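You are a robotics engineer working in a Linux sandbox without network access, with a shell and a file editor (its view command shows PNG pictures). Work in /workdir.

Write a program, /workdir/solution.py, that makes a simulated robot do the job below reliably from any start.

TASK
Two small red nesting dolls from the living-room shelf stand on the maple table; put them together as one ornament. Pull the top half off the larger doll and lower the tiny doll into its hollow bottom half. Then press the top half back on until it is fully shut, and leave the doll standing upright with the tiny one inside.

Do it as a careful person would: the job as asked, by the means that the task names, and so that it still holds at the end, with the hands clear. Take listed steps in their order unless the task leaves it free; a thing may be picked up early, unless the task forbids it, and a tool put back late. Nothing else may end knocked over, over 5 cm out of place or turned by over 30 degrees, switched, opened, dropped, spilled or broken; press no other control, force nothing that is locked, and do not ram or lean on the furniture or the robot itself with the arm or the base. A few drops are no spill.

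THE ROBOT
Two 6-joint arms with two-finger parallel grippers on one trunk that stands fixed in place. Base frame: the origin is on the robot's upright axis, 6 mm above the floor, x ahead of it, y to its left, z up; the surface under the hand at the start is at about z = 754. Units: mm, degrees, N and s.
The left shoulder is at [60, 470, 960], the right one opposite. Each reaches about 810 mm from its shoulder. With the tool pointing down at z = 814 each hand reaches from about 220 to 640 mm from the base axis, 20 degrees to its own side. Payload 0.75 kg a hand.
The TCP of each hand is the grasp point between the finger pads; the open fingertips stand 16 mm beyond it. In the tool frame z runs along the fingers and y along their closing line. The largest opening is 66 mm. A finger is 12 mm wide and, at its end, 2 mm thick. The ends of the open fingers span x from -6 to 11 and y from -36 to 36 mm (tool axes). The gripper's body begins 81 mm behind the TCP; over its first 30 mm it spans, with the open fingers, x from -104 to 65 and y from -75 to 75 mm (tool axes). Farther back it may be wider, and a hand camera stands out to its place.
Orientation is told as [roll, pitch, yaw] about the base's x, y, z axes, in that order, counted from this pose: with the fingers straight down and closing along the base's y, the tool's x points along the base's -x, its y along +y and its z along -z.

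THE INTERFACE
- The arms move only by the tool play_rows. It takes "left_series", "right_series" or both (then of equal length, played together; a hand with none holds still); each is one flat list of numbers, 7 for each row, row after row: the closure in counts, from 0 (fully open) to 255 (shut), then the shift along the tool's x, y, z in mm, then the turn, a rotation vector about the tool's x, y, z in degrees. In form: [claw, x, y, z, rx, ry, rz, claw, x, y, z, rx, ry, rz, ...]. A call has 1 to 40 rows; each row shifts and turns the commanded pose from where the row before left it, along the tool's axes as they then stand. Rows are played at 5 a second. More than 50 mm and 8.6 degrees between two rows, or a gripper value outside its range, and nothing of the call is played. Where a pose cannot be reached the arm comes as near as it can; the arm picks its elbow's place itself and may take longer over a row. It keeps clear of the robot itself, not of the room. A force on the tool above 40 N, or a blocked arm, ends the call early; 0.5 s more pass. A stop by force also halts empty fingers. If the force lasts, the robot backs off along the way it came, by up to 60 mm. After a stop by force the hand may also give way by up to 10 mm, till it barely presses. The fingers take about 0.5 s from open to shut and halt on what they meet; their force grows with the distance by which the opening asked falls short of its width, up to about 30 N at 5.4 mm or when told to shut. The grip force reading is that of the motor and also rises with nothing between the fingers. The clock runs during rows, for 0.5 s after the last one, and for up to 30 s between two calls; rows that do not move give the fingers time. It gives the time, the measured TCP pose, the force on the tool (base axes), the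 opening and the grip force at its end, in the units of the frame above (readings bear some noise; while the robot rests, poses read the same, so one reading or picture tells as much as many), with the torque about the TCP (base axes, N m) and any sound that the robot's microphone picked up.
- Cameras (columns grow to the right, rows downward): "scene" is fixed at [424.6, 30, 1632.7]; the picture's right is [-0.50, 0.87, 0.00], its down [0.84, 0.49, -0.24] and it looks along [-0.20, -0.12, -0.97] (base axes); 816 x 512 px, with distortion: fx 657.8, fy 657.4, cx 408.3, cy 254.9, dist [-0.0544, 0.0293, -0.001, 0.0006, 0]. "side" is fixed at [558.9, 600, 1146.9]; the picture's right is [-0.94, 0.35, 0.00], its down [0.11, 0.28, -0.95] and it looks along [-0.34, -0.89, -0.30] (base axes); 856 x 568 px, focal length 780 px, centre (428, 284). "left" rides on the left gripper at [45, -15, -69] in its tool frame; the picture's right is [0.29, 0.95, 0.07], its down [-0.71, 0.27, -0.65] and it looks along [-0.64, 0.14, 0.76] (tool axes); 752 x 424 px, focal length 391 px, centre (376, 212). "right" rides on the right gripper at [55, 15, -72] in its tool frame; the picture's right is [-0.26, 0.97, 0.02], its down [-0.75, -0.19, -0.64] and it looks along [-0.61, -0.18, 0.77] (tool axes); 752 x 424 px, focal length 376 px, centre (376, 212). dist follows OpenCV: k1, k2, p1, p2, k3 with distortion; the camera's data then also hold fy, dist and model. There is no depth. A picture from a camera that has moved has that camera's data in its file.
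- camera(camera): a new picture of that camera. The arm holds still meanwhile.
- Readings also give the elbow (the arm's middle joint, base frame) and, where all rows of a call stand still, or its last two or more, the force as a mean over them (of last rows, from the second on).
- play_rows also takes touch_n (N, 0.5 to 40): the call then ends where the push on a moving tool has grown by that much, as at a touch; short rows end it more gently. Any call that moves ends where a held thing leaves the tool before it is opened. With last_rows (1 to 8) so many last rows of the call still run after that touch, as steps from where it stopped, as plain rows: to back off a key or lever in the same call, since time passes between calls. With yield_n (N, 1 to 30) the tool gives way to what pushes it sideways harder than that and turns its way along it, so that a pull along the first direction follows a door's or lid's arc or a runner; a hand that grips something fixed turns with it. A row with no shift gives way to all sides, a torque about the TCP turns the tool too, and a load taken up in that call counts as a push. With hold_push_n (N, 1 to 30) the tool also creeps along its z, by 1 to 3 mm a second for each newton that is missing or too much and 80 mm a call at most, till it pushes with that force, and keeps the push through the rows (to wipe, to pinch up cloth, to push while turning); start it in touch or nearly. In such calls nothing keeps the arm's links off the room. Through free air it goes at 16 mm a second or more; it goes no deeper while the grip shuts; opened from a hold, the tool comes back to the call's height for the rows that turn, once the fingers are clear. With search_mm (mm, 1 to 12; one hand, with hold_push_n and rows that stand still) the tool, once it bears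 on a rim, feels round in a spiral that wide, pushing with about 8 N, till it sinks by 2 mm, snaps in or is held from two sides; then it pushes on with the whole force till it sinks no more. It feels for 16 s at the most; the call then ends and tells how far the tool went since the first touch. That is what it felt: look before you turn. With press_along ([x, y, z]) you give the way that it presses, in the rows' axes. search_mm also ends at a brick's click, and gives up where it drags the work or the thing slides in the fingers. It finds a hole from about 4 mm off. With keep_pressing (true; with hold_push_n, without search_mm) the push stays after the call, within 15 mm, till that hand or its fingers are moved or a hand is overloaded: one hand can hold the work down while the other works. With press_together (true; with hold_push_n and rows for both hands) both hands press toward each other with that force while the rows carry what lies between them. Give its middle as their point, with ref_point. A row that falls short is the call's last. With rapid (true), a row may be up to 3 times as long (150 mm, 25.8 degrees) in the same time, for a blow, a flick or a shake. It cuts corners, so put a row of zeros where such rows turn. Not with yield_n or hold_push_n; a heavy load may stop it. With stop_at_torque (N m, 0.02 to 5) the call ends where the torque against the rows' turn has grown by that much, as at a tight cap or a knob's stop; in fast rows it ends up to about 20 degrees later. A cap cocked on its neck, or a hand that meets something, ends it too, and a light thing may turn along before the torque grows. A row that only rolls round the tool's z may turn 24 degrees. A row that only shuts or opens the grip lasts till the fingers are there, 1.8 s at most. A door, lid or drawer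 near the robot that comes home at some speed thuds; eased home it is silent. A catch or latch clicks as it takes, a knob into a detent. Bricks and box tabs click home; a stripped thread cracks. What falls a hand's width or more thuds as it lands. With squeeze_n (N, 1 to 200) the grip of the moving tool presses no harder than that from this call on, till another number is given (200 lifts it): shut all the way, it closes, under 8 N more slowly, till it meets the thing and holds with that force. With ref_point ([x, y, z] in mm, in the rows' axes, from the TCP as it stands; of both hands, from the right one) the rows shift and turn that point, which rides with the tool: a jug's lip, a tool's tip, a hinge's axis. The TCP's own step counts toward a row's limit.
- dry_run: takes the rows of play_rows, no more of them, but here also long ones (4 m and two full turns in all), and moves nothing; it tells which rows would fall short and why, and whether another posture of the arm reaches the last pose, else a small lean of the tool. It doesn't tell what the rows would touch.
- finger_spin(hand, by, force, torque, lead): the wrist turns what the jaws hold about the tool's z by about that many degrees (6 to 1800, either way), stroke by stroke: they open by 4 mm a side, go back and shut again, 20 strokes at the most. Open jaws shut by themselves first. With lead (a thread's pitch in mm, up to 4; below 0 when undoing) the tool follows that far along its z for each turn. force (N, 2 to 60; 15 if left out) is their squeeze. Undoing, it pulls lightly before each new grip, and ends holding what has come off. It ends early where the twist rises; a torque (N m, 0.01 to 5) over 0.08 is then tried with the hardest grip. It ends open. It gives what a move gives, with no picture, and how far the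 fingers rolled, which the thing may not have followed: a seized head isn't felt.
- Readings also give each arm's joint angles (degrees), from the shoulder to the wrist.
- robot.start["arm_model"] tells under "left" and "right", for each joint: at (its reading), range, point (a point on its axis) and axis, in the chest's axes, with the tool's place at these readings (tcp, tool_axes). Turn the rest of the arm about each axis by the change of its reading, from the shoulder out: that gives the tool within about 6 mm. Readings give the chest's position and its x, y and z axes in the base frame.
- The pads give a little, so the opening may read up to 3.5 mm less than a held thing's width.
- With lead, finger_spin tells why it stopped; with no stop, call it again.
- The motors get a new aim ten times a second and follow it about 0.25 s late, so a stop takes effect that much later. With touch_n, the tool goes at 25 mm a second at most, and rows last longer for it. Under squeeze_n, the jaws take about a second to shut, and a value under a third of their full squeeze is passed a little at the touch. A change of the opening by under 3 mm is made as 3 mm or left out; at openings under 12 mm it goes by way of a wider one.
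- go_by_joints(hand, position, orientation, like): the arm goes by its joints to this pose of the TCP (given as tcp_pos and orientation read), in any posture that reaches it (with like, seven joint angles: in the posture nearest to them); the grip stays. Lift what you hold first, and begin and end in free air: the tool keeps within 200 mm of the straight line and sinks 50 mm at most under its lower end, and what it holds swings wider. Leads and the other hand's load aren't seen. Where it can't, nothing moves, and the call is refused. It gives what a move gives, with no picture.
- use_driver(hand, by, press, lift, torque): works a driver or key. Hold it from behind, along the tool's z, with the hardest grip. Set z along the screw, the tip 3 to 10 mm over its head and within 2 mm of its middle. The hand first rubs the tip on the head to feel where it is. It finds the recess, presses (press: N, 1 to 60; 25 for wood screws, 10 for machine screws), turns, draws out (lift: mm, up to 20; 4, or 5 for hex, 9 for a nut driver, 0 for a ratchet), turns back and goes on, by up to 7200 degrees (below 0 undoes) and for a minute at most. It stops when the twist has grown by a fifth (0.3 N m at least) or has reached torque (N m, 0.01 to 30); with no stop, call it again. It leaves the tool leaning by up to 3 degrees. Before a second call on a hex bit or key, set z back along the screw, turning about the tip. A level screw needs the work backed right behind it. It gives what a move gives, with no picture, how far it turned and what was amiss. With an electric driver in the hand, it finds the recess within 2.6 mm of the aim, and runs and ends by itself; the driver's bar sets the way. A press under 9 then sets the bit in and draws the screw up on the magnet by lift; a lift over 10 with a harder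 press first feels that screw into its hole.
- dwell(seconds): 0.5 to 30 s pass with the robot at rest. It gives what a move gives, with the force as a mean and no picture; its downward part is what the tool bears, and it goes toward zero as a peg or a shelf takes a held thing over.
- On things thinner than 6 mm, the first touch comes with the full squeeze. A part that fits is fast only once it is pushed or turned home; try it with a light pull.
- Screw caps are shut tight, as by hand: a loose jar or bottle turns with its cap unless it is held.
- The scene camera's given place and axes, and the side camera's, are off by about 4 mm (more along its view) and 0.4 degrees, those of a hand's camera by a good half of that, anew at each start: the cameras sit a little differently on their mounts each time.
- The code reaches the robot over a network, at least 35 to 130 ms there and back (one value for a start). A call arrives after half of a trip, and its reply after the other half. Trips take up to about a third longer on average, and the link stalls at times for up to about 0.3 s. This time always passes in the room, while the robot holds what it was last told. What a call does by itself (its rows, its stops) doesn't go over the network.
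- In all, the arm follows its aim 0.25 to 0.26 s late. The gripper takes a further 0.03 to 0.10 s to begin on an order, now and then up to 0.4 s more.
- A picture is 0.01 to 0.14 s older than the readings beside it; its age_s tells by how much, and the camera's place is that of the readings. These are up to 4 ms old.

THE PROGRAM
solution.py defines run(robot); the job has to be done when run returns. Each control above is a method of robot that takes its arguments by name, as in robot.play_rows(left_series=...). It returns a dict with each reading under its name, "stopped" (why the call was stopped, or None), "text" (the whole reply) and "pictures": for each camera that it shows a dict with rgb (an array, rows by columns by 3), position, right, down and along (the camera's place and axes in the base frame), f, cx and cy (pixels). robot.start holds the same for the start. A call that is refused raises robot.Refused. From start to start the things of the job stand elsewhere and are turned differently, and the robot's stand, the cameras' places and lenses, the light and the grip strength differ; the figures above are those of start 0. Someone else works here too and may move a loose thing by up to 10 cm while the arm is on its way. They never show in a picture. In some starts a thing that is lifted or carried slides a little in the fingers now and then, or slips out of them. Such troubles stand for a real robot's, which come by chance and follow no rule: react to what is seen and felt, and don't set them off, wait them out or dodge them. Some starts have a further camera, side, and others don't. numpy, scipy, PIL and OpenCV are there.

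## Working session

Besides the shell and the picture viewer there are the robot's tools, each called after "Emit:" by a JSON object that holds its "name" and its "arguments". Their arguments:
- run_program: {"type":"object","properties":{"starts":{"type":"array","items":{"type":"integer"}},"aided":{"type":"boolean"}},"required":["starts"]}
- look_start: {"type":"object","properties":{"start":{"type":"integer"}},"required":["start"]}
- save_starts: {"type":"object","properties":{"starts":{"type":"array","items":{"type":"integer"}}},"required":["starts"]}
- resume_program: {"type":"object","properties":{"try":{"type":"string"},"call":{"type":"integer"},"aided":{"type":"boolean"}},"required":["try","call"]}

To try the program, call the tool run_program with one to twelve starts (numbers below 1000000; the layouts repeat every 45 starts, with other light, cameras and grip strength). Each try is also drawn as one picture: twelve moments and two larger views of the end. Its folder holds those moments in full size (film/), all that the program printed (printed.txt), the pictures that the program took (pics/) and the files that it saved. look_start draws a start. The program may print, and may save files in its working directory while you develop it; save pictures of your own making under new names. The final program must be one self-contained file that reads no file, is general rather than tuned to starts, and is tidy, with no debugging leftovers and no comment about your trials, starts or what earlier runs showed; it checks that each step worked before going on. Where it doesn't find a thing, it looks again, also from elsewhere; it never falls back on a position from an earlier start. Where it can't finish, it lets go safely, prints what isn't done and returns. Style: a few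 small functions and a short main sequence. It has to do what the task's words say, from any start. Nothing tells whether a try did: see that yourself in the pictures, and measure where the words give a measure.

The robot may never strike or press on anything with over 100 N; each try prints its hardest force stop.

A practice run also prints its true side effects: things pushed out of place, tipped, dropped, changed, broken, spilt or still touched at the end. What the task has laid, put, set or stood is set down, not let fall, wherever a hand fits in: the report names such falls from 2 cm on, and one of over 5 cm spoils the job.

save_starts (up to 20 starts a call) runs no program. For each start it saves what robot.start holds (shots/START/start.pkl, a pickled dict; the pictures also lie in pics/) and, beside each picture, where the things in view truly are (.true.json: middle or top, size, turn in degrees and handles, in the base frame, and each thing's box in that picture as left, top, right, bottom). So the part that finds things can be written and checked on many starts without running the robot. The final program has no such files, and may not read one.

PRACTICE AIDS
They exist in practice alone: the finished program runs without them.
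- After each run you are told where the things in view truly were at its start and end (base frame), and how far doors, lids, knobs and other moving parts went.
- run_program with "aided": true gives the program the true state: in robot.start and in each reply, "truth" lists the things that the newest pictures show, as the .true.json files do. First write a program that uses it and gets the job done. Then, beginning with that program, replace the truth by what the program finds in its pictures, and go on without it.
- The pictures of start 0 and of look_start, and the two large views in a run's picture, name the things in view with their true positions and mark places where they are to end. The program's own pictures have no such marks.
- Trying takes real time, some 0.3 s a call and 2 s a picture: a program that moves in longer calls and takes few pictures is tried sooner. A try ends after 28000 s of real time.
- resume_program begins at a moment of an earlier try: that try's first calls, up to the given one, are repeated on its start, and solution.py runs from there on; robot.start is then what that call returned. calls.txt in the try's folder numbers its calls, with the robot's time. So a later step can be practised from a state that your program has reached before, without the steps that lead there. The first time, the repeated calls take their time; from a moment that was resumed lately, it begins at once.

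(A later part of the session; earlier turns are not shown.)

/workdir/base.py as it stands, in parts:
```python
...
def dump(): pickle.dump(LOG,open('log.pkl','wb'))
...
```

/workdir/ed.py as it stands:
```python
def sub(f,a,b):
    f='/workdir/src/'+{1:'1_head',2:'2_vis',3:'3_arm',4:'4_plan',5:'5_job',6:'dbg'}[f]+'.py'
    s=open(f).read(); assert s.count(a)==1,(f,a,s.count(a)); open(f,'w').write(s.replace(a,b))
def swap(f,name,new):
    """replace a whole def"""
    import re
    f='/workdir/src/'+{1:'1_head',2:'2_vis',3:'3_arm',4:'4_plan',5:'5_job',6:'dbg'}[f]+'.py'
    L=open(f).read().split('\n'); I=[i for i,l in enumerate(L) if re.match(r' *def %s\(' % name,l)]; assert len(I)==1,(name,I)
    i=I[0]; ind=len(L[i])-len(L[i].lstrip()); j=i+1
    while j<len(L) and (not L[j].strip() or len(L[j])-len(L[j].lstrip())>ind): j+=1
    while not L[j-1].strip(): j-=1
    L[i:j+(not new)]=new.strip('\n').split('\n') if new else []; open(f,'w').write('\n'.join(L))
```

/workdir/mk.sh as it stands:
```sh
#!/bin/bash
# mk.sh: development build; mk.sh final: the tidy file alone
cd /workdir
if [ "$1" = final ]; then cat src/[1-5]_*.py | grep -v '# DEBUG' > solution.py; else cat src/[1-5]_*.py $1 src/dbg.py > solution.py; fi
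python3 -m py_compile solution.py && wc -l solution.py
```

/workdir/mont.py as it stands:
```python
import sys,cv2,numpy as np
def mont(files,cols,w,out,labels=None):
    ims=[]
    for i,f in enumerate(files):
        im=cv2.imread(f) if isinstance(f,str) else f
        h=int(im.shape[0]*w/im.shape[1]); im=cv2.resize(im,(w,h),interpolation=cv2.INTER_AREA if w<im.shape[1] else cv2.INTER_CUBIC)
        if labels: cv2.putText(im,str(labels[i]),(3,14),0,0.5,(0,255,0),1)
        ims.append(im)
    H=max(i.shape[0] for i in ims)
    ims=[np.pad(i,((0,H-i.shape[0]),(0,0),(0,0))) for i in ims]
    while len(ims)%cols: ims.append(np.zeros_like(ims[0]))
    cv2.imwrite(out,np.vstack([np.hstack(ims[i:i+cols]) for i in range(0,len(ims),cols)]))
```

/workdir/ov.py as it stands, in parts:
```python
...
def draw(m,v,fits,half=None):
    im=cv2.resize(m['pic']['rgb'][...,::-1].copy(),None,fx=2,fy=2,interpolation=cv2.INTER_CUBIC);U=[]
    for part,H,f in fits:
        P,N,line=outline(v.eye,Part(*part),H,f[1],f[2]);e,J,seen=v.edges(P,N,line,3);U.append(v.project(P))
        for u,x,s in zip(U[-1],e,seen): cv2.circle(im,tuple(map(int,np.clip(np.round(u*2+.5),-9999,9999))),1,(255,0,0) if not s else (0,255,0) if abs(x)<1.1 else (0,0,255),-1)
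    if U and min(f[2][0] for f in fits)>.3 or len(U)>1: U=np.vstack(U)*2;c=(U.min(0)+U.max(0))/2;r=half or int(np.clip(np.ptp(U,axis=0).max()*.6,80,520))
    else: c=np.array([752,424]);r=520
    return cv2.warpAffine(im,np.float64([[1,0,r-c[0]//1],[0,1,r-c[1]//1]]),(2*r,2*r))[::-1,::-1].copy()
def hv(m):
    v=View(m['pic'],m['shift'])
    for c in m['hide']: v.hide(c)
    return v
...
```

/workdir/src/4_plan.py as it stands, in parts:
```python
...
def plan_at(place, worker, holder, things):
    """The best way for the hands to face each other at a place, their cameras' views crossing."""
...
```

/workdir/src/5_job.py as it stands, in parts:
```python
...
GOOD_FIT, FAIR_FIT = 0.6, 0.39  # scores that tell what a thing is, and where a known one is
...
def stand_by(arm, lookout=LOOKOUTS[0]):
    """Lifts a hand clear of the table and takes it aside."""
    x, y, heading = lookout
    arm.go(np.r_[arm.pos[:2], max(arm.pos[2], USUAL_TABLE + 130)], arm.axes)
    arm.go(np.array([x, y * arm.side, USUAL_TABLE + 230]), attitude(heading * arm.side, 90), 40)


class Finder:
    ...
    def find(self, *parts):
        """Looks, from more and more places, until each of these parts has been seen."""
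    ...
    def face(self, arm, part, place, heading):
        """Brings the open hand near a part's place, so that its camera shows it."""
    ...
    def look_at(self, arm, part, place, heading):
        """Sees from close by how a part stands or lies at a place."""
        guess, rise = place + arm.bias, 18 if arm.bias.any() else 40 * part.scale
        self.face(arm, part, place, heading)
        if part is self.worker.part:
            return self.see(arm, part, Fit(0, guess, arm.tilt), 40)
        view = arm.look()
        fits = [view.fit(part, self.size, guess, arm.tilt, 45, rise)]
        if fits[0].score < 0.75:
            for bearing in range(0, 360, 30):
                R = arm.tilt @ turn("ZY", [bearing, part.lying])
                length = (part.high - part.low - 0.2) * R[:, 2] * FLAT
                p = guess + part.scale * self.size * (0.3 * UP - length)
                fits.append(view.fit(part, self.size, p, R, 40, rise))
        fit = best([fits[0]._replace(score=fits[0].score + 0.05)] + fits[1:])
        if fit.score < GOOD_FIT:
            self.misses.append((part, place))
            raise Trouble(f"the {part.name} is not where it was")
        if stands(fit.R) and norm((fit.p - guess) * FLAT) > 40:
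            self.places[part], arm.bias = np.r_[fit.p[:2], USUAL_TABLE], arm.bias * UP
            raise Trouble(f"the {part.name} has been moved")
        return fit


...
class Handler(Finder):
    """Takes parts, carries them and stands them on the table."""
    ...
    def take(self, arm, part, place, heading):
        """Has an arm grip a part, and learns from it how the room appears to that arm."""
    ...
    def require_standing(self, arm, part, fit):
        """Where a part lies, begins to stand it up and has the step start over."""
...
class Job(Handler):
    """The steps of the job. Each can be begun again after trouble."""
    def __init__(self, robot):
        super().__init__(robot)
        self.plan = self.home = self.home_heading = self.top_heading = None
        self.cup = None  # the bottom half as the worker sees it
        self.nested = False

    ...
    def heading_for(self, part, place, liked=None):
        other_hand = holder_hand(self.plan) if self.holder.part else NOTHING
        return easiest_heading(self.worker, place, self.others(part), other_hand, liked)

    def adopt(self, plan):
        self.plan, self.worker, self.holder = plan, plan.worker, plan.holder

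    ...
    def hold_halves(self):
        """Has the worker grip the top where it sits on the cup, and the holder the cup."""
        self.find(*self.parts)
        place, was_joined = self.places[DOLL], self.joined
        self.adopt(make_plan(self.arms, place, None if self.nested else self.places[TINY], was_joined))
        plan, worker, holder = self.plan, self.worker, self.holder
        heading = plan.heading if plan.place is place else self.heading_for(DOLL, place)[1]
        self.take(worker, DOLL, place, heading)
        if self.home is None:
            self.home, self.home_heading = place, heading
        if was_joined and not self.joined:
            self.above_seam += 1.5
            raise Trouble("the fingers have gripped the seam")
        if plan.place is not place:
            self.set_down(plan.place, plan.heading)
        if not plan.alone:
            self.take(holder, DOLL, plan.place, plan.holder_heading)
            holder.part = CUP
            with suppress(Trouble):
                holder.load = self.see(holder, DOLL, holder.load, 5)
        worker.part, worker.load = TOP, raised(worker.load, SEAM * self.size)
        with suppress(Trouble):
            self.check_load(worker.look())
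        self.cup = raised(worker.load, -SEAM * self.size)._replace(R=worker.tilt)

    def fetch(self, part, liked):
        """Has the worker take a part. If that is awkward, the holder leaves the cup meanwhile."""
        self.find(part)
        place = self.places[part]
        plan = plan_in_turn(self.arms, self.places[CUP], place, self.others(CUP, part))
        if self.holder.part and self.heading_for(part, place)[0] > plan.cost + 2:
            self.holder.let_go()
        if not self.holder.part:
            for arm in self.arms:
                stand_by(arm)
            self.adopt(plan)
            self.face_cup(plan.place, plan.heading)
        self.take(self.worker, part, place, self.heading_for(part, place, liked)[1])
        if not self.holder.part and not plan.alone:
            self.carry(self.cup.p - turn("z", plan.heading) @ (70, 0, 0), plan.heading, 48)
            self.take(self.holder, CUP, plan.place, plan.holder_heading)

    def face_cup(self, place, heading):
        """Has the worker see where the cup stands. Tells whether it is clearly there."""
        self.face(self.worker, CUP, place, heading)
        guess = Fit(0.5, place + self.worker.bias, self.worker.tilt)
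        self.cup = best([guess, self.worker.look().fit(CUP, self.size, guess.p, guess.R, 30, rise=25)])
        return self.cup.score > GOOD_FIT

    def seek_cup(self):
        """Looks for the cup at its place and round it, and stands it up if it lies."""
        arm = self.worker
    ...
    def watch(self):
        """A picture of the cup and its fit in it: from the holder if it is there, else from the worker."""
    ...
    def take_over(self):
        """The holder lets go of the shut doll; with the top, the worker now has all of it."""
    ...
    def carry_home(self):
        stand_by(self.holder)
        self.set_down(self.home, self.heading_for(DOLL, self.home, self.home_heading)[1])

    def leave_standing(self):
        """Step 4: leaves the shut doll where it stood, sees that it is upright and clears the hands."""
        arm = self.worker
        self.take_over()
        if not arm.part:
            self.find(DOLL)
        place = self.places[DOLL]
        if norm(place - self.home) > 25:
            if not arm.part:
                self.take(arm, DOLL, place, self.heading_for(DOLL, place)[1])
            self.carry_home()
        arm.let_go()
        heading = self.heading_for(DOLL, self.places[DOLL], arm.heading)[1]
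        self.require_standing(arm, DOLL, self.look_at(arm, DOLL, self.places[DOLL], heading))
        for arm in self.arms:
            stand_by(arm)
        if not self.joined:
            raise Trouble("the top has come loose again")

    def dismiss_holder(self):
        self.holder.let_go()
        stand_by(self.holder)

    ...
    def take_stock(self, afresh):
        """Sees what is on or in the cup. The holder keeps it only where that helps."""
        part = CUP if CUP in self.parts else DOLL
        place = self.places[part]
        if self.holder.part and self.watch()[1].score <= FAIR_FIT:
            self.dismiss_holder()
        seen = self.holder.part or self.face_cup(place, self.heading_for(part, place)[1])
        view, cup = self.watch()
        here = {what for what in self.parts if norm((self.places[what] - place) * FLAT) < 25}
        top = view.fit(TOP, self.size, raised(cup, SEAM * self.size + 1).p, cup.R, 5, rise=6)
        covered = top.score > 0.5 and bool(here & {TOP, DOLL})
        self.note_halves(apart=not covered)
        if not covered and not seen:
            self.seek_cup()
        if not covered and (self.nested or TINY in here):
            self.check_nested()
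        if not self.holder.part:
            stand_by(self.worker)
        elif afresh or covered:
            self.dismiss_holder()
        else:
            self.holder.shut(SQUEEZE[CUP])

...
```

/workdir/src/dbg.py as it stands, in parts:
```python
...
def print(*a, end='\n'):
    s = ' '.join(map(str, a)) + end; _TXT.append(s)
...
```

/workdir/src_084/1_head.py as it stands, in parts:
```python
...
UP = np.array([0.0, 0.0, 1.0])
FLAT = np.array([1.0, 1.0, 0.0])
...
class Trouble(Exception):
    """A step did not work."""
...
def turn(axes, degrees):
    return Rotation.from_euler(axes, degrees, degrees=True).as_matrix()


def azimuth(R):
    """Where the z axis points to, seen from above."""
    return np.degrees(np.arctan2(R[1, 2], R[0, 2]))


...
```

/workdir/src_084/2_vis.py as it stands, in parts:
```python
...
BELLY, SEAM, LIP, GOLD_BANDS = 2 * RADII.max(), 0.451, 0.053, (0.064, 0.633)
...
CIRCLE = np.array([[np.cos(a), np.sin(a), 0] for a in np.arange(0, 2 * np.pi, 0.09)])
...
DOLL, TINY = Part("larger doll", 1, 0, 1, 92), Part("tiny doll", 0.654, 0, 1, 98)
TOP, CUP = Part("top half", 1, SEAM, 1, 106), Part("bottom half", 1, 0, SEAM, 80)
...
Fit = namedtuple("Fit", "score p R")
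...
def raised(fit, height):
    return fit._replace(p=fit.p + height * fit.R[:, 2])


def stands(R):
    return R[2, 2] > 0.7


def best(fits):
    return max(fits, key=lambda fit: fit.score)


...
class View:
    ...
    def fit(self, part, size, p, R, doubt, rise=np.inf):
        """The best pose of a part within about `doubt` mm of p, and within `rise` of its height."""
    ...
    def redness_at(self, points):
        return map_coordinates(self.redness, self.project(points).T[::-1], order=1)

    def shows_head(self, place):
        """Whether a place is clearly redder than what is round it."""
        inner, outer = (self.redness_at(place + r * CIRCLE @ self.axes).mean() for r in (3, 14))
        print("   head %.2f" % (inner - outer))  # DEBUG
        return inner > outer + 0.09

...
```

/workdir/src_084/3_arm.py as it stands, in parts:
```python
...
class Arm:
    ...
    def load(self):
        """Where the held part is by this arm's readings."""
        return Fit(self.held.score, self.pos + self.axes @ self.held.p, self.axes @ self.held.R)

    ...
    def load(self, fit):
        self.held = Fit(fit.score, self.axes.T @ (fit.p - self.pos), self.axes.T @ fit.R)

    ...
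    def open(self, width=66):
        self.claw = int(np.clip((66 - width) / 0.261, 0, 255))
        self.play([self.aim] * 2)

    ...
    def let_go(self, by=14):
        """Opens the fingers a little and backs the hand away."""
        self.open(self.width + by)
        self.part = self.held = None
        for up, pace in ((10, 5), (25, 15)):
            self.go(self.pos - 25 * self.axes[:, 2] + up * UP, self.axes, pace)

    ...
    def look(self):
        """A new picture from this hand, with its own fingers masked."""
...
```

```bash
cd /workdir; cat t_o2.py | head -40; cat ov.py; du -sh runs; ls runs/*/log.pkl | wc -l; grep -lE 'fit bottom half.*tilt \[ *-?[0-9.]+ +(7|8)[0-9]\.' runs/*/log.txt | tr '\n' ' '
```

```text
import sys,glob,os,json
for f in ('1_head','2_vis'): exec(open('/workdir/src/%s.py'%f).read())
np.set_printoptions(precision=1,suppress=True,linewidth=200)
def V(run,n):
    r,s=run.split('.'); f=glob.glob('runs/%s_start%s/pics/%03d_*.png'%(r.zfill(3),s,n))[0]
    pic=json.load(open(f[:-3]+'json')); pic['rgb']=cv2.imread(f)[...,::-1]; return View(pic)
def F(run,n,part,H,p,d=40):
    v=V(run,n); f=v.fit(part,H,np.array(p,float),LEVEL,d); print(n,part.name,'eye',v.eye,'%.2f'%f.score,f.p,np.degrees(f.R[:2,2])); return f
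if __name__=='__main__':
    R='85.300'
    for n in 1,116,196,222,297,357,420: print(n,[(p[:2].round(),round(d)) for p,d in V(R,n).heads(790)])
    for n in 124,133,144: F(R,n,TINY,59,[520,-22,768])
    for n in 218,354,417,112,447,469: F(R,n,CUP,59,[431,115,768])
    for n in 174,275,473: F(R,n,CUP,59,[431,115,768])
    for n in 427,430,438: F(R,n,TOP,59,[335,65,768],50)
    F(R,473,TOP,59,[410,160,800],40);F(R,447,TOP,59,[390,190,800],40)
for f in ('1_head','2_vis'): exec(open('/workdir/src/%s.py'%f).read())
from mont import mont
import glob,sys,pickle
def draw(m,v,fits,half=None):
    im=cv2.resize(m['pic']['rgb'][...,::-1].copy(),None,fx=2,fy=2,interpolation=cv2.INTER_CUBIC);U=[]
    for part,H,f in fits:
        P,N,line=outline(v.eye,Part(*part),H,f[1],f[2]);e,J,seen=v.edges(P,N,line,3);U.append(v.project(P))
        for u,x,s in zip(U[-1],e,seen): cv2.circle(im,tuple(map(int,np.clip(np.round(u*2+.5),-9999,9999))),1,(255,0,0) if not s else (0,255,0) if abs(x)<1.1 else (0,0,255),-1)
    if U and min(f[2][0] for f in fits)>.3 or len(U)>1: U=np.vstack(U)*2;c=(U.min(0)+U.max(0))/2;r=half or int(np.clip(np.ptp(U,axis=0).max()*.6,80,520))
    else: c=np.array([752,424]);r=520
    return cv2.warpAffine(im,np.float64([[1,0,r-c[0]//1],[0,1,r-c[1]//1]]),(2*r,2*r))[::-1,::-1].copy()
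def hv(m):
    v=View(m['pic'],m['shift'])
    for c in m['hide']: v.hide(c)
    return v
def pics(run):
    a,_,b=run.partition('.');return pickle.load(open(sorted(glob.glob('/workdir/runs/%s_start%s/log.pkl'%(a.zfill(3),b or '*')))[-1],'rb'))
if __name__=='__main__':
    ims=[];L=[]
    for spec in sys.argv[1:]:
        run,_,sel=spec.partition('@');M=list(enumerate(pics(run)))
        if sel: M=[M[i] for i in eval('np.r_[%s]'%sel) if i<len(M)]
        for i,m in M:
            F=m['fits'];ims.append(draw(m,hv(m),[(f[0],f[1],f[5]) for f in F]));L.append('%s %d %s'%(run,i,' '.join('%.2f'%f[5][0] for f in F)))
    c=min(len(ims),4 if len(ims)<=8 else 6 if len(ims)<=24 else 8);mont(ims,c,min(500,1560//c),'pics/m.png',L)
27G	runs
325
runs/054_start36/log.txt runs/054_start39/log.txt runs/060_start123/log.txt runs/077_start129/log.txt runs/077_start130/log.txt runs/079_start140/log.txt runs/083_start150/log.txt runs/088_start172/log.txt runs/088_start175/log.txt runs/088_start176/log.txt runs/089_start178/log.txt runs/089_start185/log.txt 
```

```bash
cd /workdir && cat > t_cup.py <<'E'
# collect views on the cup from the 'face' pose
import glob,pickle,re,sys
from ov import *
out=[]
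for f in sorted(glob.glob('runs/0[5-9]*/log.txt')):
    T=open(f).read()
    if '> recover' not in T: continue
    # pics whose first fit is on the cup or on the top after a recover
    want=[]
    for m in re.finditer(r'\. pic (\d+)[^\n]*\n\s+\. fit (bottom half|top half)',T): want.append(int(m.group(1)))
    if not re.search('fallen over|gripped the seam|take (left|right) bottom|tipped',T): continue
    try: M=pickle.load(open(f[:-3]+'pkl','rb'))
    except Exception as e: print(f,e); continue
    k=0
    for n in want:
        m=M[n]; part,size,p,R,doubt,fit=m['fits'][0]
        if not m.get('truth'): continue
        tr={x['name'][:3]:x for x in m['truth'] if 'doll' in x['name']}
        if 'sec' not in tr: continue
        eye=np.array(m['pic']['position']); c=np.array(tr['sec']['centre'])
        if not (eye[2]-c[2]>95 and norm((p-c)[:2])<45): continue
        if part[0]=='top half' and doubt!=5: continue
        cov='top' in tr and norm(np.array(tr['top']['centre'])-c-[0,0,28])<8
        nes='sma' in tr and norm(np.array(tr['sma']['centre'])-c)<14
        p0=p if part[0]=='bottom half' else p-(SEAM*size+1)*R[:,2]
        out.append(dict(run=f[5:-8],n=n,m={k:m[k] for k in('pic','shift','hide')},size=size,p=p0,R=R,tilt=tr['sec'].get('tilt',0),cov=cov,nes=nes,c=c)); k+=1
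        if k>=8: break
    print(f,k,flush=True)
pickle.dump(out,open('cups.pkl','wb')); print(len(out))
E
timeout 550 python3 t_cup.py | awk '{printf "%s ", $0}' | sed 's/runs\///g; s/\/log.txt//g'
```

```text
Traceback (most recent call last):
  File "/workdir/t_cup.py", line 16, in <module>
    m=M[n]; part,size,p,R,doubt,fit=m['fits'][0]
                                    ~~~~~~~~~^^^
IndexError: list index out of range
```

```bash
cd /workdir && sed -i "s/        m=M\[n\]; part,size,p,R,doubt,fit=m\['fits'\]\[0\]/        m=M[n] if n<len(M) else {}\n        if not m.get('fits'): continue\n        part,size,p,R,doubt,fit=m['fits'][0]/" t_cup.py && timeout 570 python3 t_cup.py | awk '{printf "%s ", $0}' | sed 's/runs\///g; s/\/log.txt//g'
```

```text
051_start78 0 054_start36 1 054_start39 1 054_start40 0 054_start42 0 054_start43 0 057_start94 0 060_start123 0 061_start103 2 065_start78 2 075_start117 1 077_start129 1 077_start130 3 079_start136 0 079_start140 5 079_start142 0 083_start147 0 083_start150 4 084_start159 2 084_start161 0 088_start172 8 088_start174 8 088_start175 8 088_start176 8 089_start178 8 089_start185 8 70 
```

```bash
cd /workdir && cat > t_cup2.py <<'E'
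from ov import *
import builtins
D=pickle.load(open('cups.pkl','rb')); ims=[];L=[]
for d in D:
    v=hv(d['m']); H,p,R=d['size'],d['p'],d['R']
    if not stands(R): continue
    c=v.fit(CUP,H,p,R,30,25); o=v.fit(DOLL,H,p,R,30,25); t=v.fit(TOP,H,p+(SEAM*H+1)*UP,R,30,15)
    ly=[]
    for b in range(0,360,30):
        Rl=R@turn('ZY',[b,80]); length=(CUP.high-0.2)*Rl[:,2]*FLAT
        ly.append(v.fit(CUP,H,p+H*(0.3*UP-length),Rl,40,18))
    l=best(ly)
    hd=(v.redness_at(raised(c,SEAM*H+7).p+3*CIRCLE@v.axes).mean()-v.redness_at(raised(c,SEAM*H+7).p+14*CIRCLE@v.axes).mean())
    builtins.print(len(ims),d['run'].replace('_start','.'),d['n'],'tilt',int(d['tilt']),'cov'*int(d['cov']),'nes'*int(d['nes']),'| cup %.2f'%c.score,(c.p-p).round().astype(int),'doll %.2f'%o.score,(o.p-p).round().astype(int),'top %.2f'%t.score,'ly %.2f'%l.score,int(azimuth(l.R)),'head %.2f'%hd,flush=True)
    ims.append(draw(d['m'],v,[(CUP,H,c._replace(score=1))],130));L.append('%d'%(len(ims)-1))
mont(ims,10,156,'pics/m.png',L)
E
timeout 575 python3 t_cup2.py | sed 's/  */ /g; s/\[ /[/g'
```

```text
0 054.36 103 tilt 0 nes | cup 0.74 [0 -1 -4] doll 0.43 [3 5 -22] top 0.39 ly 0.61 64 head 0.28
1 054.39 30 tilt 0 | cup 0.74 [9 -13 10] doll 0.40 [18 -29 -11] top 0.48 ly 0.58 -55 head -0.01
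2 061.103 34 tilt 0 | cup 0.86 [9 -18 -9] doll 0.38 [12 -15 -23] top 0.08 ly 0.67 71 head 0.00
3 061.103 61 tilt 0 nes | cup 0.81 [-10 -8 -11] doll 0.23 [-8 -3 11] top 0.16 ly 0.60 72 head 0.34
4 065.78 29 tilt 0 cov | cup 0.52 [14 -11 9] doll 0.79 [20 -12 1] top 0.82 ly 0.62 -8 head 0.20
5 065.78 99 tilt 0 cov | cup 0.54 [3 -4 7] doll 0.75 [8 -3 0] top 0.78 ly 0.59 10 head 0.08
6 075.117 29 tilt 0 | cup 0.83 [-4 -8 -1] doll 0.50 [6 -29 -22] top 0.53 ly 0.69 -53 head 0.04
7 077.129 30 tilt 0 | cup 0.75 [9 -13 9] doll 0.50 [8 -13 -3] top 0.56 ly 0.60 -68 head -0.01
8 079.140 53 tilt 0 nes | cup 0.71 [-7 6 1] doll 0.37 [6 12 -21] top 0.47 ly 0.60 37 head 0.31
9 079.140 64 tilt 0 nes | cup 0.74 [13 23 -5] doll 0.35 [-14 18 -8] top 0.36 ly 0.62 -2 head 0.32
10 079.140 74 tilt 0 nes | cup 0.75 [14 23 -5] doll 0.33 [-5 20 -18] top 0.39 ly 0.59 -2 head 0.35
11 079.140 85 tilt 0 nes | cup 0.70 [-10 5 -6] doll 0.38 [-2 7 -25] top 0.11 ly 0.57 39 head 0.31
12 079.140 91 tilt 0 nes | cup 0.66 [-13 5 -10] doll 0.31 [-15 -5 -10] top 0.15 ly 0.58 91 head 0.26
13 083.150 70 tilt 0 nes | cup 0.73 [-10 -7 -5] doll 0.38 [0 -9 -23] top 0.39 ly 0.57 3 head 0.25
14 083.150 76 tilt 0 nes | cup 0.73 [-7 -4 -9] doll 0.40 [-6 -1 -23] top 0.14 ly 0.61 60 head 0.23
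15 083.150 102 tilt 0 nes | cup 0.71 [3 -8 -12] doll 0.00 [0 0 0] top 0.10 ly 0.56 80 head 0.20
16 083.150 108 tilt 0 nes | cup 0.68 [3 -7 -12] doll 0.25 [-2 -16 21] top 0.14 ly 0.57 59 head 0.22
17 084.159 33 tilt 0 | cup 0.86 [-5 0 -6] doll 0.48 [-3 2 -21] top 0.00 ly 0.62 109 head 0.02
18 084.159 51 tilt 0 nes | cup 0.79 [-2 0 -3] doll 0.44 [1 2 -19] top 0.37 ly 0.59 94 head 0.33
19 088.172 38 tilt 76 | cup 0.40 [33 35 5] doll 0.22 [25 12 -5] top 0.36 ly 0.78 15 head 0.01
20 088.172 39 tilt 76 | cup 0.38 [31 32 6] doll 0.23 [25 5 -1] top 0.36 ly 0.75 12 head 0.01
21 088.172 40 tilt 76 | cup 0.40 [30 29 7] doll 0.20 [27 12 -5] top 0.36 ly 0.81 15 head 0.02
22 088.172 54 tilt 77 | cup 0.20 [12 22 -23] doll 0.19 [1 46 -7] top 0.28 ly 0.58 44 head -0.01
23 088.172 62 tilt 77 | cup 0.08 [-11 16 19] doll 0.20 [3 44 -5] top 0.24 ly 0.61 44 head -0.00
24 088.174 36 tilt 0 | cup 0.76 [0 5 0] doll 0.39 [2 14 -18] top 0.48 ly 0.55 71 head -0.02
25 088.174 46 tilt 0 | cup 0.83 [11 -5 6] doll 0.41 [18 -24 -16] top 0.52 ly 0.61 -55 head -0.02
26 088.174 47 tilt 0 | cup 0.83 [0 0 0] doll 0.50 [9 -22 -22] top 0.47 ly 0.63 -75 head -0.02
27 088.174 49 tilt 0 | cup 0.80 [7 9 0] doll 0.47 [13 35 -23] top 0.51 ly 0.64 68 head -0.03
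28 088.174 58 tilt 0 | cup 0.84 [13 -6 7] doll 0.43 [17 -32 -16] top 0.53 ly 0.63 -71 head -0.00
29 088.174 59 tilt 0 | cup 0.86 [0 0 0] doll 0.45 [4 -24 -22] top 0.50 ly 0.66 -88 head -0.01
30 088.174 61 tilt 0 | cup 0.81 [6 8 1] doll 0.37 [10 16 -15] top 0.51 ly 0.64 67 head -0.02
31 088.174 66 tilt 0 | cup 0.84 [13 -6 7] doll 0.43 [18 -24 -13] top 0.53 ly 0.61 -66 head -0.03
32 088.175 43 tilt 76 | cup 0.35 [32 -7 -8] doll 0.20 [18 -9 -1] top 0.25 ly 0.82 -42 head 0.06
33 088.175 44 tilt 76 | cup 0.36 [32 -7 -8] doll 0.20 [17 -9 0] top 0.29 ly 0.83 -42 head 0.06
34 088.175 45 tilt 76 | cup 0.36 [32 -7 -8] doll 0.23 [44 -6 -19] top 0.27 ly 0.80 -41 head 0.06
35 088.175 57 tilt 76 | cup 0.45 [31 -2 -25] doll 0.33 [6 -10 -10] top 0.43 ly 0.81 -108 head 0.17
36 088.175 65 tilt 0 | cup 0.83 [15 0 -4] doll 0.47 [31 0 -24] top 0.32 ly 0.65 12 head 0.00
37 088.176 34 tilt 77 nes | cup 0.43 [32 19 -18] doll 0.34 [27 5 -23] top 0.51 ly 0.92 -128 head -0.03
38 088.176 35 tilt 77 nes | cup 0.43 [17 -13 -3] doll 0.36 [24 2 -20] top 0.46 ly 0.90 -129 head -0.10
39 088.176 36 tilt 77 nes | cup 0.43 [19 -7 -8] doll 0.41 [27 6 -25] top 0.37 ly 0.89 -129 head -0.11
40 088.176 44 tilt 0 nes | cup 0.78 [1 -1 -1] doll 0.43 [18 -2 -17] top 0.40 ly 0.60 5 head 0.35
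41 089.178 12 tilt 0 cov | cup 0.46 [27 10 -12] doll 0.75 [-12 12 -5] top 0.77 ly 0.53 -9 head 0.24
42 089.178 13 tilt 0 cov | cup 0.46 [27 10 -12] doll 0.75 [-12 12 -5] top 0.73 ly 0.57 -10 head 0.22
43 089.178 14 tilt 0 cov | cup 0.48 [-26 12 15] doll 0.75 [-13 12 -5] top 0.75 ly 0.54 -11 head 0.33
44 089.178 20 tilt 0 cov | cup 0.44 [28 10 -11] doll 0.76 [-13 12 -5] top 0.76 ly 0.53 177 head 0.21
45 089.178 21 tilt 0 cov | cup 0.45 [28 10 -11] doll 0.77 [-13 12 -5] top 0.78 ly 0.55 177 head 0.24
46 089.178 22 tilt 0 cov | cup 0.46 [-26 12 15] doll 0.75 [-12 13 -5] top 0.76 ly 0.50 -11 head 0.32
47 089.178 28 tilt 0 cov | cup 0.46 [27 10 -11] doll 0.75 [-12 12 -5] top 0.78 ly 0.55 177 head 0.26
48 089.178 29 tilt 0 cov | cup 0.47 [27 10 -11] doll 0.75 [-12 12 -5] top 0.78 ly 0.54 176 head 0.26
49 089.185 44 tilt 0 nes | cup 0.59 [15 22 -5] doll 0.31 [21 21 -22] top 0.36 ly 0.61 -2 head 0.35
50 089.185 45 tilt 0 nes | cup 0.70 [0 0 0] doll 0.39 [12 3 -22] top 0.38 ly 0.59 -2 head 0.35
51 089.185 46 tilt 0 nes | cup 0.60 [15 22 -6] doll 0.32 [20 21 -21] top 0.31 ly 0.60 -3 head 0.34
52 089.185 49 tilt 0 nes | cup 0.65 [-23 -11 -12] doll 0.34 [-18 8 -20] top 0.10 ly 0.46 -18 head 0.37
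53 089.185 57 tilt 0 nes | cup 0.60 [-2 0 -7] doll 0.33 [2 -1 -22] top 0.00 ly 0.64 -13 head 0.34
54 089.185 58 tilt 0 nes | cup 0.69 [0 0 0] doll 0.41 [15 1 -16] top 0.40 ly 0.63 -12 head 0.34
55 089.185 59 tilt 0 nes | cup 0.56 [-3 0 -6] doll 0.35 [1 0 -23] top 0.40 ly 0.60 -14 head 0.33
56 089.185 60 tilt 0 nes | cup 0.64 [0 0 0] doll 0.45 [14 2 -25] top 0.00 ly 0.60 -13 head 0.33
```

```bash
cd /workdir && rm -rf src_089 && cp -r src src_089 && python3 - <<'E'
from ed import *
sub(5,'''        fit = best([fits[0]._replace(score=fits[0].score + 0.05)] + fits[1:])
''','''        favour = 0.15 if part is CUP else 0.05  # a standing cup looks much like a lying one
        fit = best([fits[0]._replace(score=fits[0].score + favour)] + fits[1:])
''')
swap(5,'face_cup','''
    def face_cup(self, place, heading):
        """The worker's picture of the cup and its fit in it, bare or under the top."""
        self.face(self.worker, CUP, place, heading)
        view, guess = self.worker.look(), Fit(0, place + self.worker.bias, self.worker.tilt)
        fit = best(view.fit(part, self.size, guess.p, guess.R, 30, rise=25) for part in (CUP, DOLL))
        self.cup = fit if fit.score > 0.5 else guess
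        return view, self.cup
''')
sub(5,'''        seen = self.holder.part or self.face_cup(place, self.heading_for(part, place)[1])
        view, cup = self.watch()
''','''        view, cup = self.watch() if self.holder.part else self.face_cup(place, self.heading_for(part, place)[1])
''')
sub(5,"        if not covered and not seen:\n","        if not covered and cup.score < FAIR_FIT:\n")
sub(5,"        self.plan = self.home = self.home_heading = self.top_heading = None\n",
      "        self.plan = self.top_heading = None\n        self.home = self.home_heading = self.first_plan = None  # where and how the doll was first taken\n")
sub(5,"            self.home, self.home_heading = place, heading\n","            self.home, self.home_heading, self.first_plan = place, heading, plan\n")
swap(5,'leave_standing','''
    def put_back(self):
        """Has the arm that first took the doll stand it where it was, turned as it was."""
        if self.worker is not self.first_plan.worker:
            stand_by(self.holder)
            self.adopt(self.first_plan)
            self.dismiss_holder()
        if not self.worker.part:
            place = self.places[DOLL]
            self.take(self.worker, DOLL, place, self.heading_for(DOLL, place, self.first_plan.heading)[1])
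        self.carry_home()

    def leave_standing(self):
        """Step 4: leaves the shut doll where it stood, sees that it is upright and clears the hands."""
        self.take_over()
        if not self.worker.part:
            self.find(DOLL)
        if norm(self.places[DOLL] - self.home) > 25:
            self.put_back()
        arm, place = self.worker, self.places[DOLL]
        arm.let_go()
        heading = self.heading_for(DOLL, place, arm.heading)[1]
        self.require_standing(arm, DOLL, self.look_at(arm, DOLL, place, heading))
        for arm in self.arms:
            stand_by(arm)
        if not self.joined:
            raise Trouble("the top has come loose again")
''')
E
./mk.sh; grep -h ' plan ' runs/08[2-9]*/log.txt runs/079*/log.txt | awk '{print $2}' | sort -n | tr '\n' ' '; echo; for f in runs/08[2349]*/log.txt runs/079*/log.txt; do grep -m1 ' plan ' $f | awk -v f=$f '$2>6{print f,$0}'; done
```

```text
1466 solution.py
1.4 1.4 1.4 1.4 1.4 1.4 1.4 1.4 1.4 1.4 1.4 1.4 1.4 1.4 1.4 1.4 1.4 1.4 1.4 1.4 1.4 1.4 1.5 1.5 1.5 1.5 1.5 1.6 1.6 1.6 1.6 1.6 1.7 1.7 1.7 1.7 1.7 1.8 1.8 1.8 1.9 1.9 2.0 2.1 2.1 2.2 2.3 2.4 3.1 3.2 4.1 4.1 4.3 4.5 4.8 4.8 5.3 5.4 6.1 6.1 6.4 6.4 6.6 7.2 9.0 9.0 9.3 15.0 15.0 15.0 15.0 15.2 15.3 17.3 
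runs/082_start201/log.txt  plan 15.0 right [ 531.2 -724.3  760.0] 0 180
runs/082_start211/log.txt  plan 6.1 left [474.0 152.1 760.0] -100 65
runs/082_start213/log.txt  plan 15.2 right [ 575.5 -671.3  760.0] 5 185
runs/082_start219/log.txt  plan 9.3 right [450.0  40.0 760.0] 80 -85
runs/083_start147/log.txt  plan 6.4 right [488.9 127.4 760.0] 60 -105
runs/089_start246/log.txt  plan 15.0 right [ 520.0 -723.7  760.0] 0 180
runs/089_start258/log.txt  plan 15.3 right [ 568.3 -673.0  760.0] 5 185
runs/079_start136/log.txt  plan 6.4 left [519.2 -54.3 760.0] -70 95
```

```bash
cd /workdir && for f in runs/0[5-8]*/log.txt; do s=$(echo $f | sed 's/.*start\([0-9]*\).*/\1/'); sed -n '1,/> p[ur][ly]/p' $f | grep -q '> set_down' && echo -n "$((s%45))($s) "; done; echo
cat > x_ab.py <<'E'


_mk = make_plan; _turn = plan_in_turn; _fetch = Job.fetch; _S = {}
def make_plan(arms, doll, *a):
    p = _mk(arms, doll, *a)
    if not _S:
        _S['moved'] = p.place is not doll
        if p.place is doll: Handler.above_seam = -0.5
    return p
def _swapping(s, part, liked):
    global plan_in_turn
    if part is TOP and _S['moved'] and not _S.get('w'):
        _S['w'] = w, h = s.holder, s.worker; stand_by(s.worker); s.holder.let_go()
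        plan_in_turn = lambda arms, cup, p, things: plan_at(cup, w, h, things)
    _fetch(s, part, liked)
Job.fetch = _swapping
E
./mk.sh x_ab.py
```

```text
21(21) 33(33) 21(66) 33(78) 35(35) 39(39) 1(91) 1(91) 21(111) 33(123) 21(21) 33(78) 39(39) 39(129) 39(219) 39(309) 39(174) 
1482 solution.py
```

Emit:
{"name": "run_program", "arguments": {"starts": [264,354,189,190,191,178], "aided": true}}

```text
start 264: the program ran to its end; ended at 332 s after 262 calls; force stops 0; side effects: none; picture: runs/090_start264/film.png
truly, at the start (base frame, mm): second smallest nesting doll middle [423.0, 1.0, 775.0], turned 106.0 degrees; smallest nesting doll middle [380.0, 9.0, 780.0], turned 28.0 degrees; tumbler middle [551.0, 258.0, 807.0], turned 97.0 degrees; top of the second smallest nesting doll middle [423.0, 1.0, 802.0], turned 106.0 degrees; tea timer middle [675.0, 108.0, 824.0], turned 139.0 degrees; poetry book middle [582.0, -264.0, 794.0], turned 99.0 degrees; mug middle [586.0, 426.0, 809.0], turned -149.0 degrees; travel book middle [582.0, -264.0, 773.0], turned 112.0 degrees; teaspoon middle [688.0, 328.0, 768.0], turned 89.0 degrees
truly, at the end (base frame, mm): second smallest nesting doll middle [425.0, 5.0, 775.0], turned 100.0 degrees; smallest nesting doll middle [424.0, 3.0, 784.0], turned 40.0 degrees; tumbler middle [551.0, 258.0, 807.0], turned 97.0 degrees; poetry book middle [582.0, -264.0, 794.0], turned 99.0 degrees; travel book middle [582.0, -264.0, 773.0], turned 112.0 degrees; top of the second smallest nesting doll middle [425.0, 5.0, 802.0], turned 18.0 degrees; mug middle [586.0, 426.0, 809.0], turned -149.0 degrees; mug middle [573.0, 568.0, 809.0], turned -167.0 degrees; tea timer middle [675.0, 108.0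, 824.0], turned 139.0 degrees
pop 63.2; snap 250.9; Done: the doll stands shut, with the tiny one inside.

start 354: the program ran to its end; ended at 327 s after 236 calls; force stops 0; side effects: none; picture: runs/090_start354/film.png
truly, at the start (base frame, mm): second smallest nesting doll middle [423.0, 1.0, 775.0], turned 106.0 degrees; smallest nesting doll middle [380.0, 9.0, 780.0], turned 28.0 degrees; top of the second smallest nesting doll middle [423.0, 1.0, 802.0], turned 106.0 degrees; poetry book middle [582.0, -264.0, 794.0], turned 99.0 degrees; travel book middle [582.0, -264.0, 773.0], turned 112.0 degrees; tumbler middle [551.0, 258.0, 807.0], turned 97.0 degrees; tea timer middle [675.0, 108.0, 824.0], turned 139.0 degrees
truly, at the end (base frame, mm): second smallest nesting doll middle [425.0, 4.0, 775.0], turned 98.0 degrees; smallest nesting doll middle [425.0, 3.0, 784.0], turned 35.0 degrees; tumbler middle [551.0, 258.0, 807.0], turned 97.0 degrees; poetry book middle [582.0, -264.0, 794.0], turned 99.0 degrees; top of the second smallest nesting doll middle [425.0, 4.0, 802.0], turned 12.0 degrees; travel book middle [582.0, -264.0, 773.0], turned 112.0 degrees; mug middle [586.0, 426.0, 809.0], turned -149.0 degrees; tea timer middle [675.0, 108.0, 824.0], turned 139.0 degrees
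pop 66.2; snap 239.5; Done: the doll stands shut, with the tiny one inside.

start 189: the program ran to its end; ended at 243 s after 206 calls; force stops 0; side effects: none; picture: runs/090_start189/film.png
truly, at the start (base frame, mm): second smallest nesting doll middle [484.0, -27.0, 779.0], turned 75.0 degrees; smallest nesting doll middle [373.0, -219.0, 784.0], turned -160.0 degrees; top of the second smallest nesting doll middle [484.0, -27.0, 806.0], turned 75.0 degrees; poetry book middle [627.0, -392.0, 798.0], turned 104.0 degrees; travel book middle [628.0, -392.0, 777.0], turned 117.0 degrees
truly, at the end (base frame, mm): second smallest nesting doll middle [484.0, -33.0, 779.0], turned 71.0 degrees; smallest nesting doll middle [486.0, -34.0, 788.0], turned 180.0 degrees; top of the second smallest nesting doll middle [484.0, -33.0, 806.0], turned 71.0 degrees; poetry book middle [627.0, -392.0, 798.0], turned 104.0 degrees; travel book middle [628.0, -392.0, 777.0], turned 117.0 degrees
pop 65.8; Trouble: the right camera does not show the tiny doll where it should be; snap 213.6; Done: the doll stands shut, with the tiny one inside.

start 190: the program ran to its end; ended at 197 s after 160 calls; force stops 0; side effects: none; picture: runs/090_start190/film.png
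truly, at the start (base frame, mm): second smallest nesting doll middle [417.0, 65.0, 765.0], turned 69.0 degrees; smallest nesting doll middle [364.0, -16.0, 769.0], turned -11.0 degrees; top of the second smallest nesting doll middle [417.0, 65.0, 791.0], turned 69.0 degrees; poetry book middle [576.0, -297.0, 784.0], turned 32.0 degrees; travel book middle [576.0, -297.0, 763.0], turned 45.0 degrees; tumbler middle [613.0, 322.0, 797.0], turned 104.0 degrees
truly, at the end (base frame, mm): second smallest nesting doll middle [419.0, 64.0, 765.0], turned 69.0 degrees; smallest nesting doll middle [420.0, 64.0, 773.0], turned -14.0 degrees; top of the second smallest nesting doll middle [419.0, 64.0, 791.0], turned 69.0 degrees; poetry book middle [576.0, -297.0, 784.0], turned 32.0 degrees; travel book middle [576.0, -297.0, 763.0], turned 45.0 degrees; tumbler middle [613.0, 322.0, 797.0], turned 104.0 degrees; napkin middle [558.0, -544.0, 753.0], its own corners [[660.0, -645.0, 751.0], [660.0, -638.0, 753.0], [652.0, -640.0, 754.0], [649.0, -643.0, 755.0]], 26% lying open; tea timer middle [706.0, 260.0, 813.0], turned 33.0 degrees
pop 54.7; snap 162.4; Done: the doll stands shut, with the tiny one inside.

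start 191: the program ran to its end; ended at 236 s after 190 calls; force stops 0; side effects: none; picture: runs/090_start191/film.png
truly, at the start (base frame, mm): second smallest nesting doll middle [469.0, 17.0, 780.0], turned 90.0 degrees; smallest nesting doll middle [609.0, -87.0, 784.0], turned -138.0 degrees; top of the second smallest nesting doll middle [469.0, 17.0, 807.0], turned 90.0 degrees; tumbler middle [566.0, 366.0, 812.0], turned 61.0 degrees; tea timer middle [676.0, 254.0, 828.0], turned 42.0 degrees; poetry book middle [614.0, -295.0, 799.0], turned 66.0 degrees; travel book middle [614.0, -295.0, 778.0], turned 79.0 degrees
truly, at the end (base frame, mm): second smallest nesting doll middle [469.0, 15.0, 780.0], turned 93.0 degrees; smallest nesting doll middle [469.0, 17.0, 788.0], turned -59.0 degrees; tumbler middle [566.0, 366.0, 812.0], turned 61.0 degrees; top of the second smallest nesting doll middle [469.0, 15.0, 807.0], turned 92.0 degrees; poetry book middle [614.0, -295.0, 799.0], turned 66.0 degrees; travel book middle [614.0, -295.0, 778.0], turned 79.0 degrees; tea timer middle [676.0, 254.0, 828.0], turned 42.0 degrees
pop 66.0; snap 203.5; Done: the doll stands shut, with the tiny one inside.

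start 178: the program ran to its end; ended at 275 s after 212 calls; force stops 0; side effects: none; picture: runs/090_start178/film.png
truly, at the start (base frame, mm): second smallest nesting doll middle [445.0, 18.0, 769.0], turned 88.0 degrees; smallest nesting doll middle [485.0, -66.0, 773.0], turned 37.0 degrees; top of the second smallest nesting doll middle [445.0, 18.0, 794.0], turned 88.0 degrees; tea timer middle [674.0, 206.0, 819.0], turned 39.0 degrees; poetry book middle [628.0, -328.0, 789.0], turned 63.0 degrees; tumbler middle [618.0, 355.0, 802.0], turned 99.0 degrees; travel book middle [628.0, -328.0, 768.0], turned 76.0 degrees
truly, at the end (base frame, mm): second smallest nesting doll middle [441.0, 15.0, 769.0], turned 92.0 degrees; smallest nesting doll middle [439.0, 15.0, 777.0], turned 31.0 degrees; top of the second smallest nesting doll middle [441.0, 15.0, 794.0], turned 92.0 degrees; poetry book middle [628.0, -328.0, 789.0], turned 63.0 degrees; tumbler middle [618.0, 355.0, 802.0], turned 99.0 degrees; travel book middle [628.0, -328.0, 768.0], turned 76.0 degrees; tea timer middle [674.0, 206.0, 819.0], turned 39.0 degrees
pop 42.7; Trouble: the fingers have gripped the seam; snap 54.5; pop 114.5; snap 116.2; pop 117.8; snap 239.5; Done: the doll stands shut, with the tiny one inside.
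```

```bash
cd /workdir && ./mk.sh && rm -f cups.pkl && find runs -name log.pkl -path 'runs/0[0-4]*' -delete; df -h . | tail -1
```

```text
1466 solution.py
/dev/vda        252G   27G   56G  33% /
```

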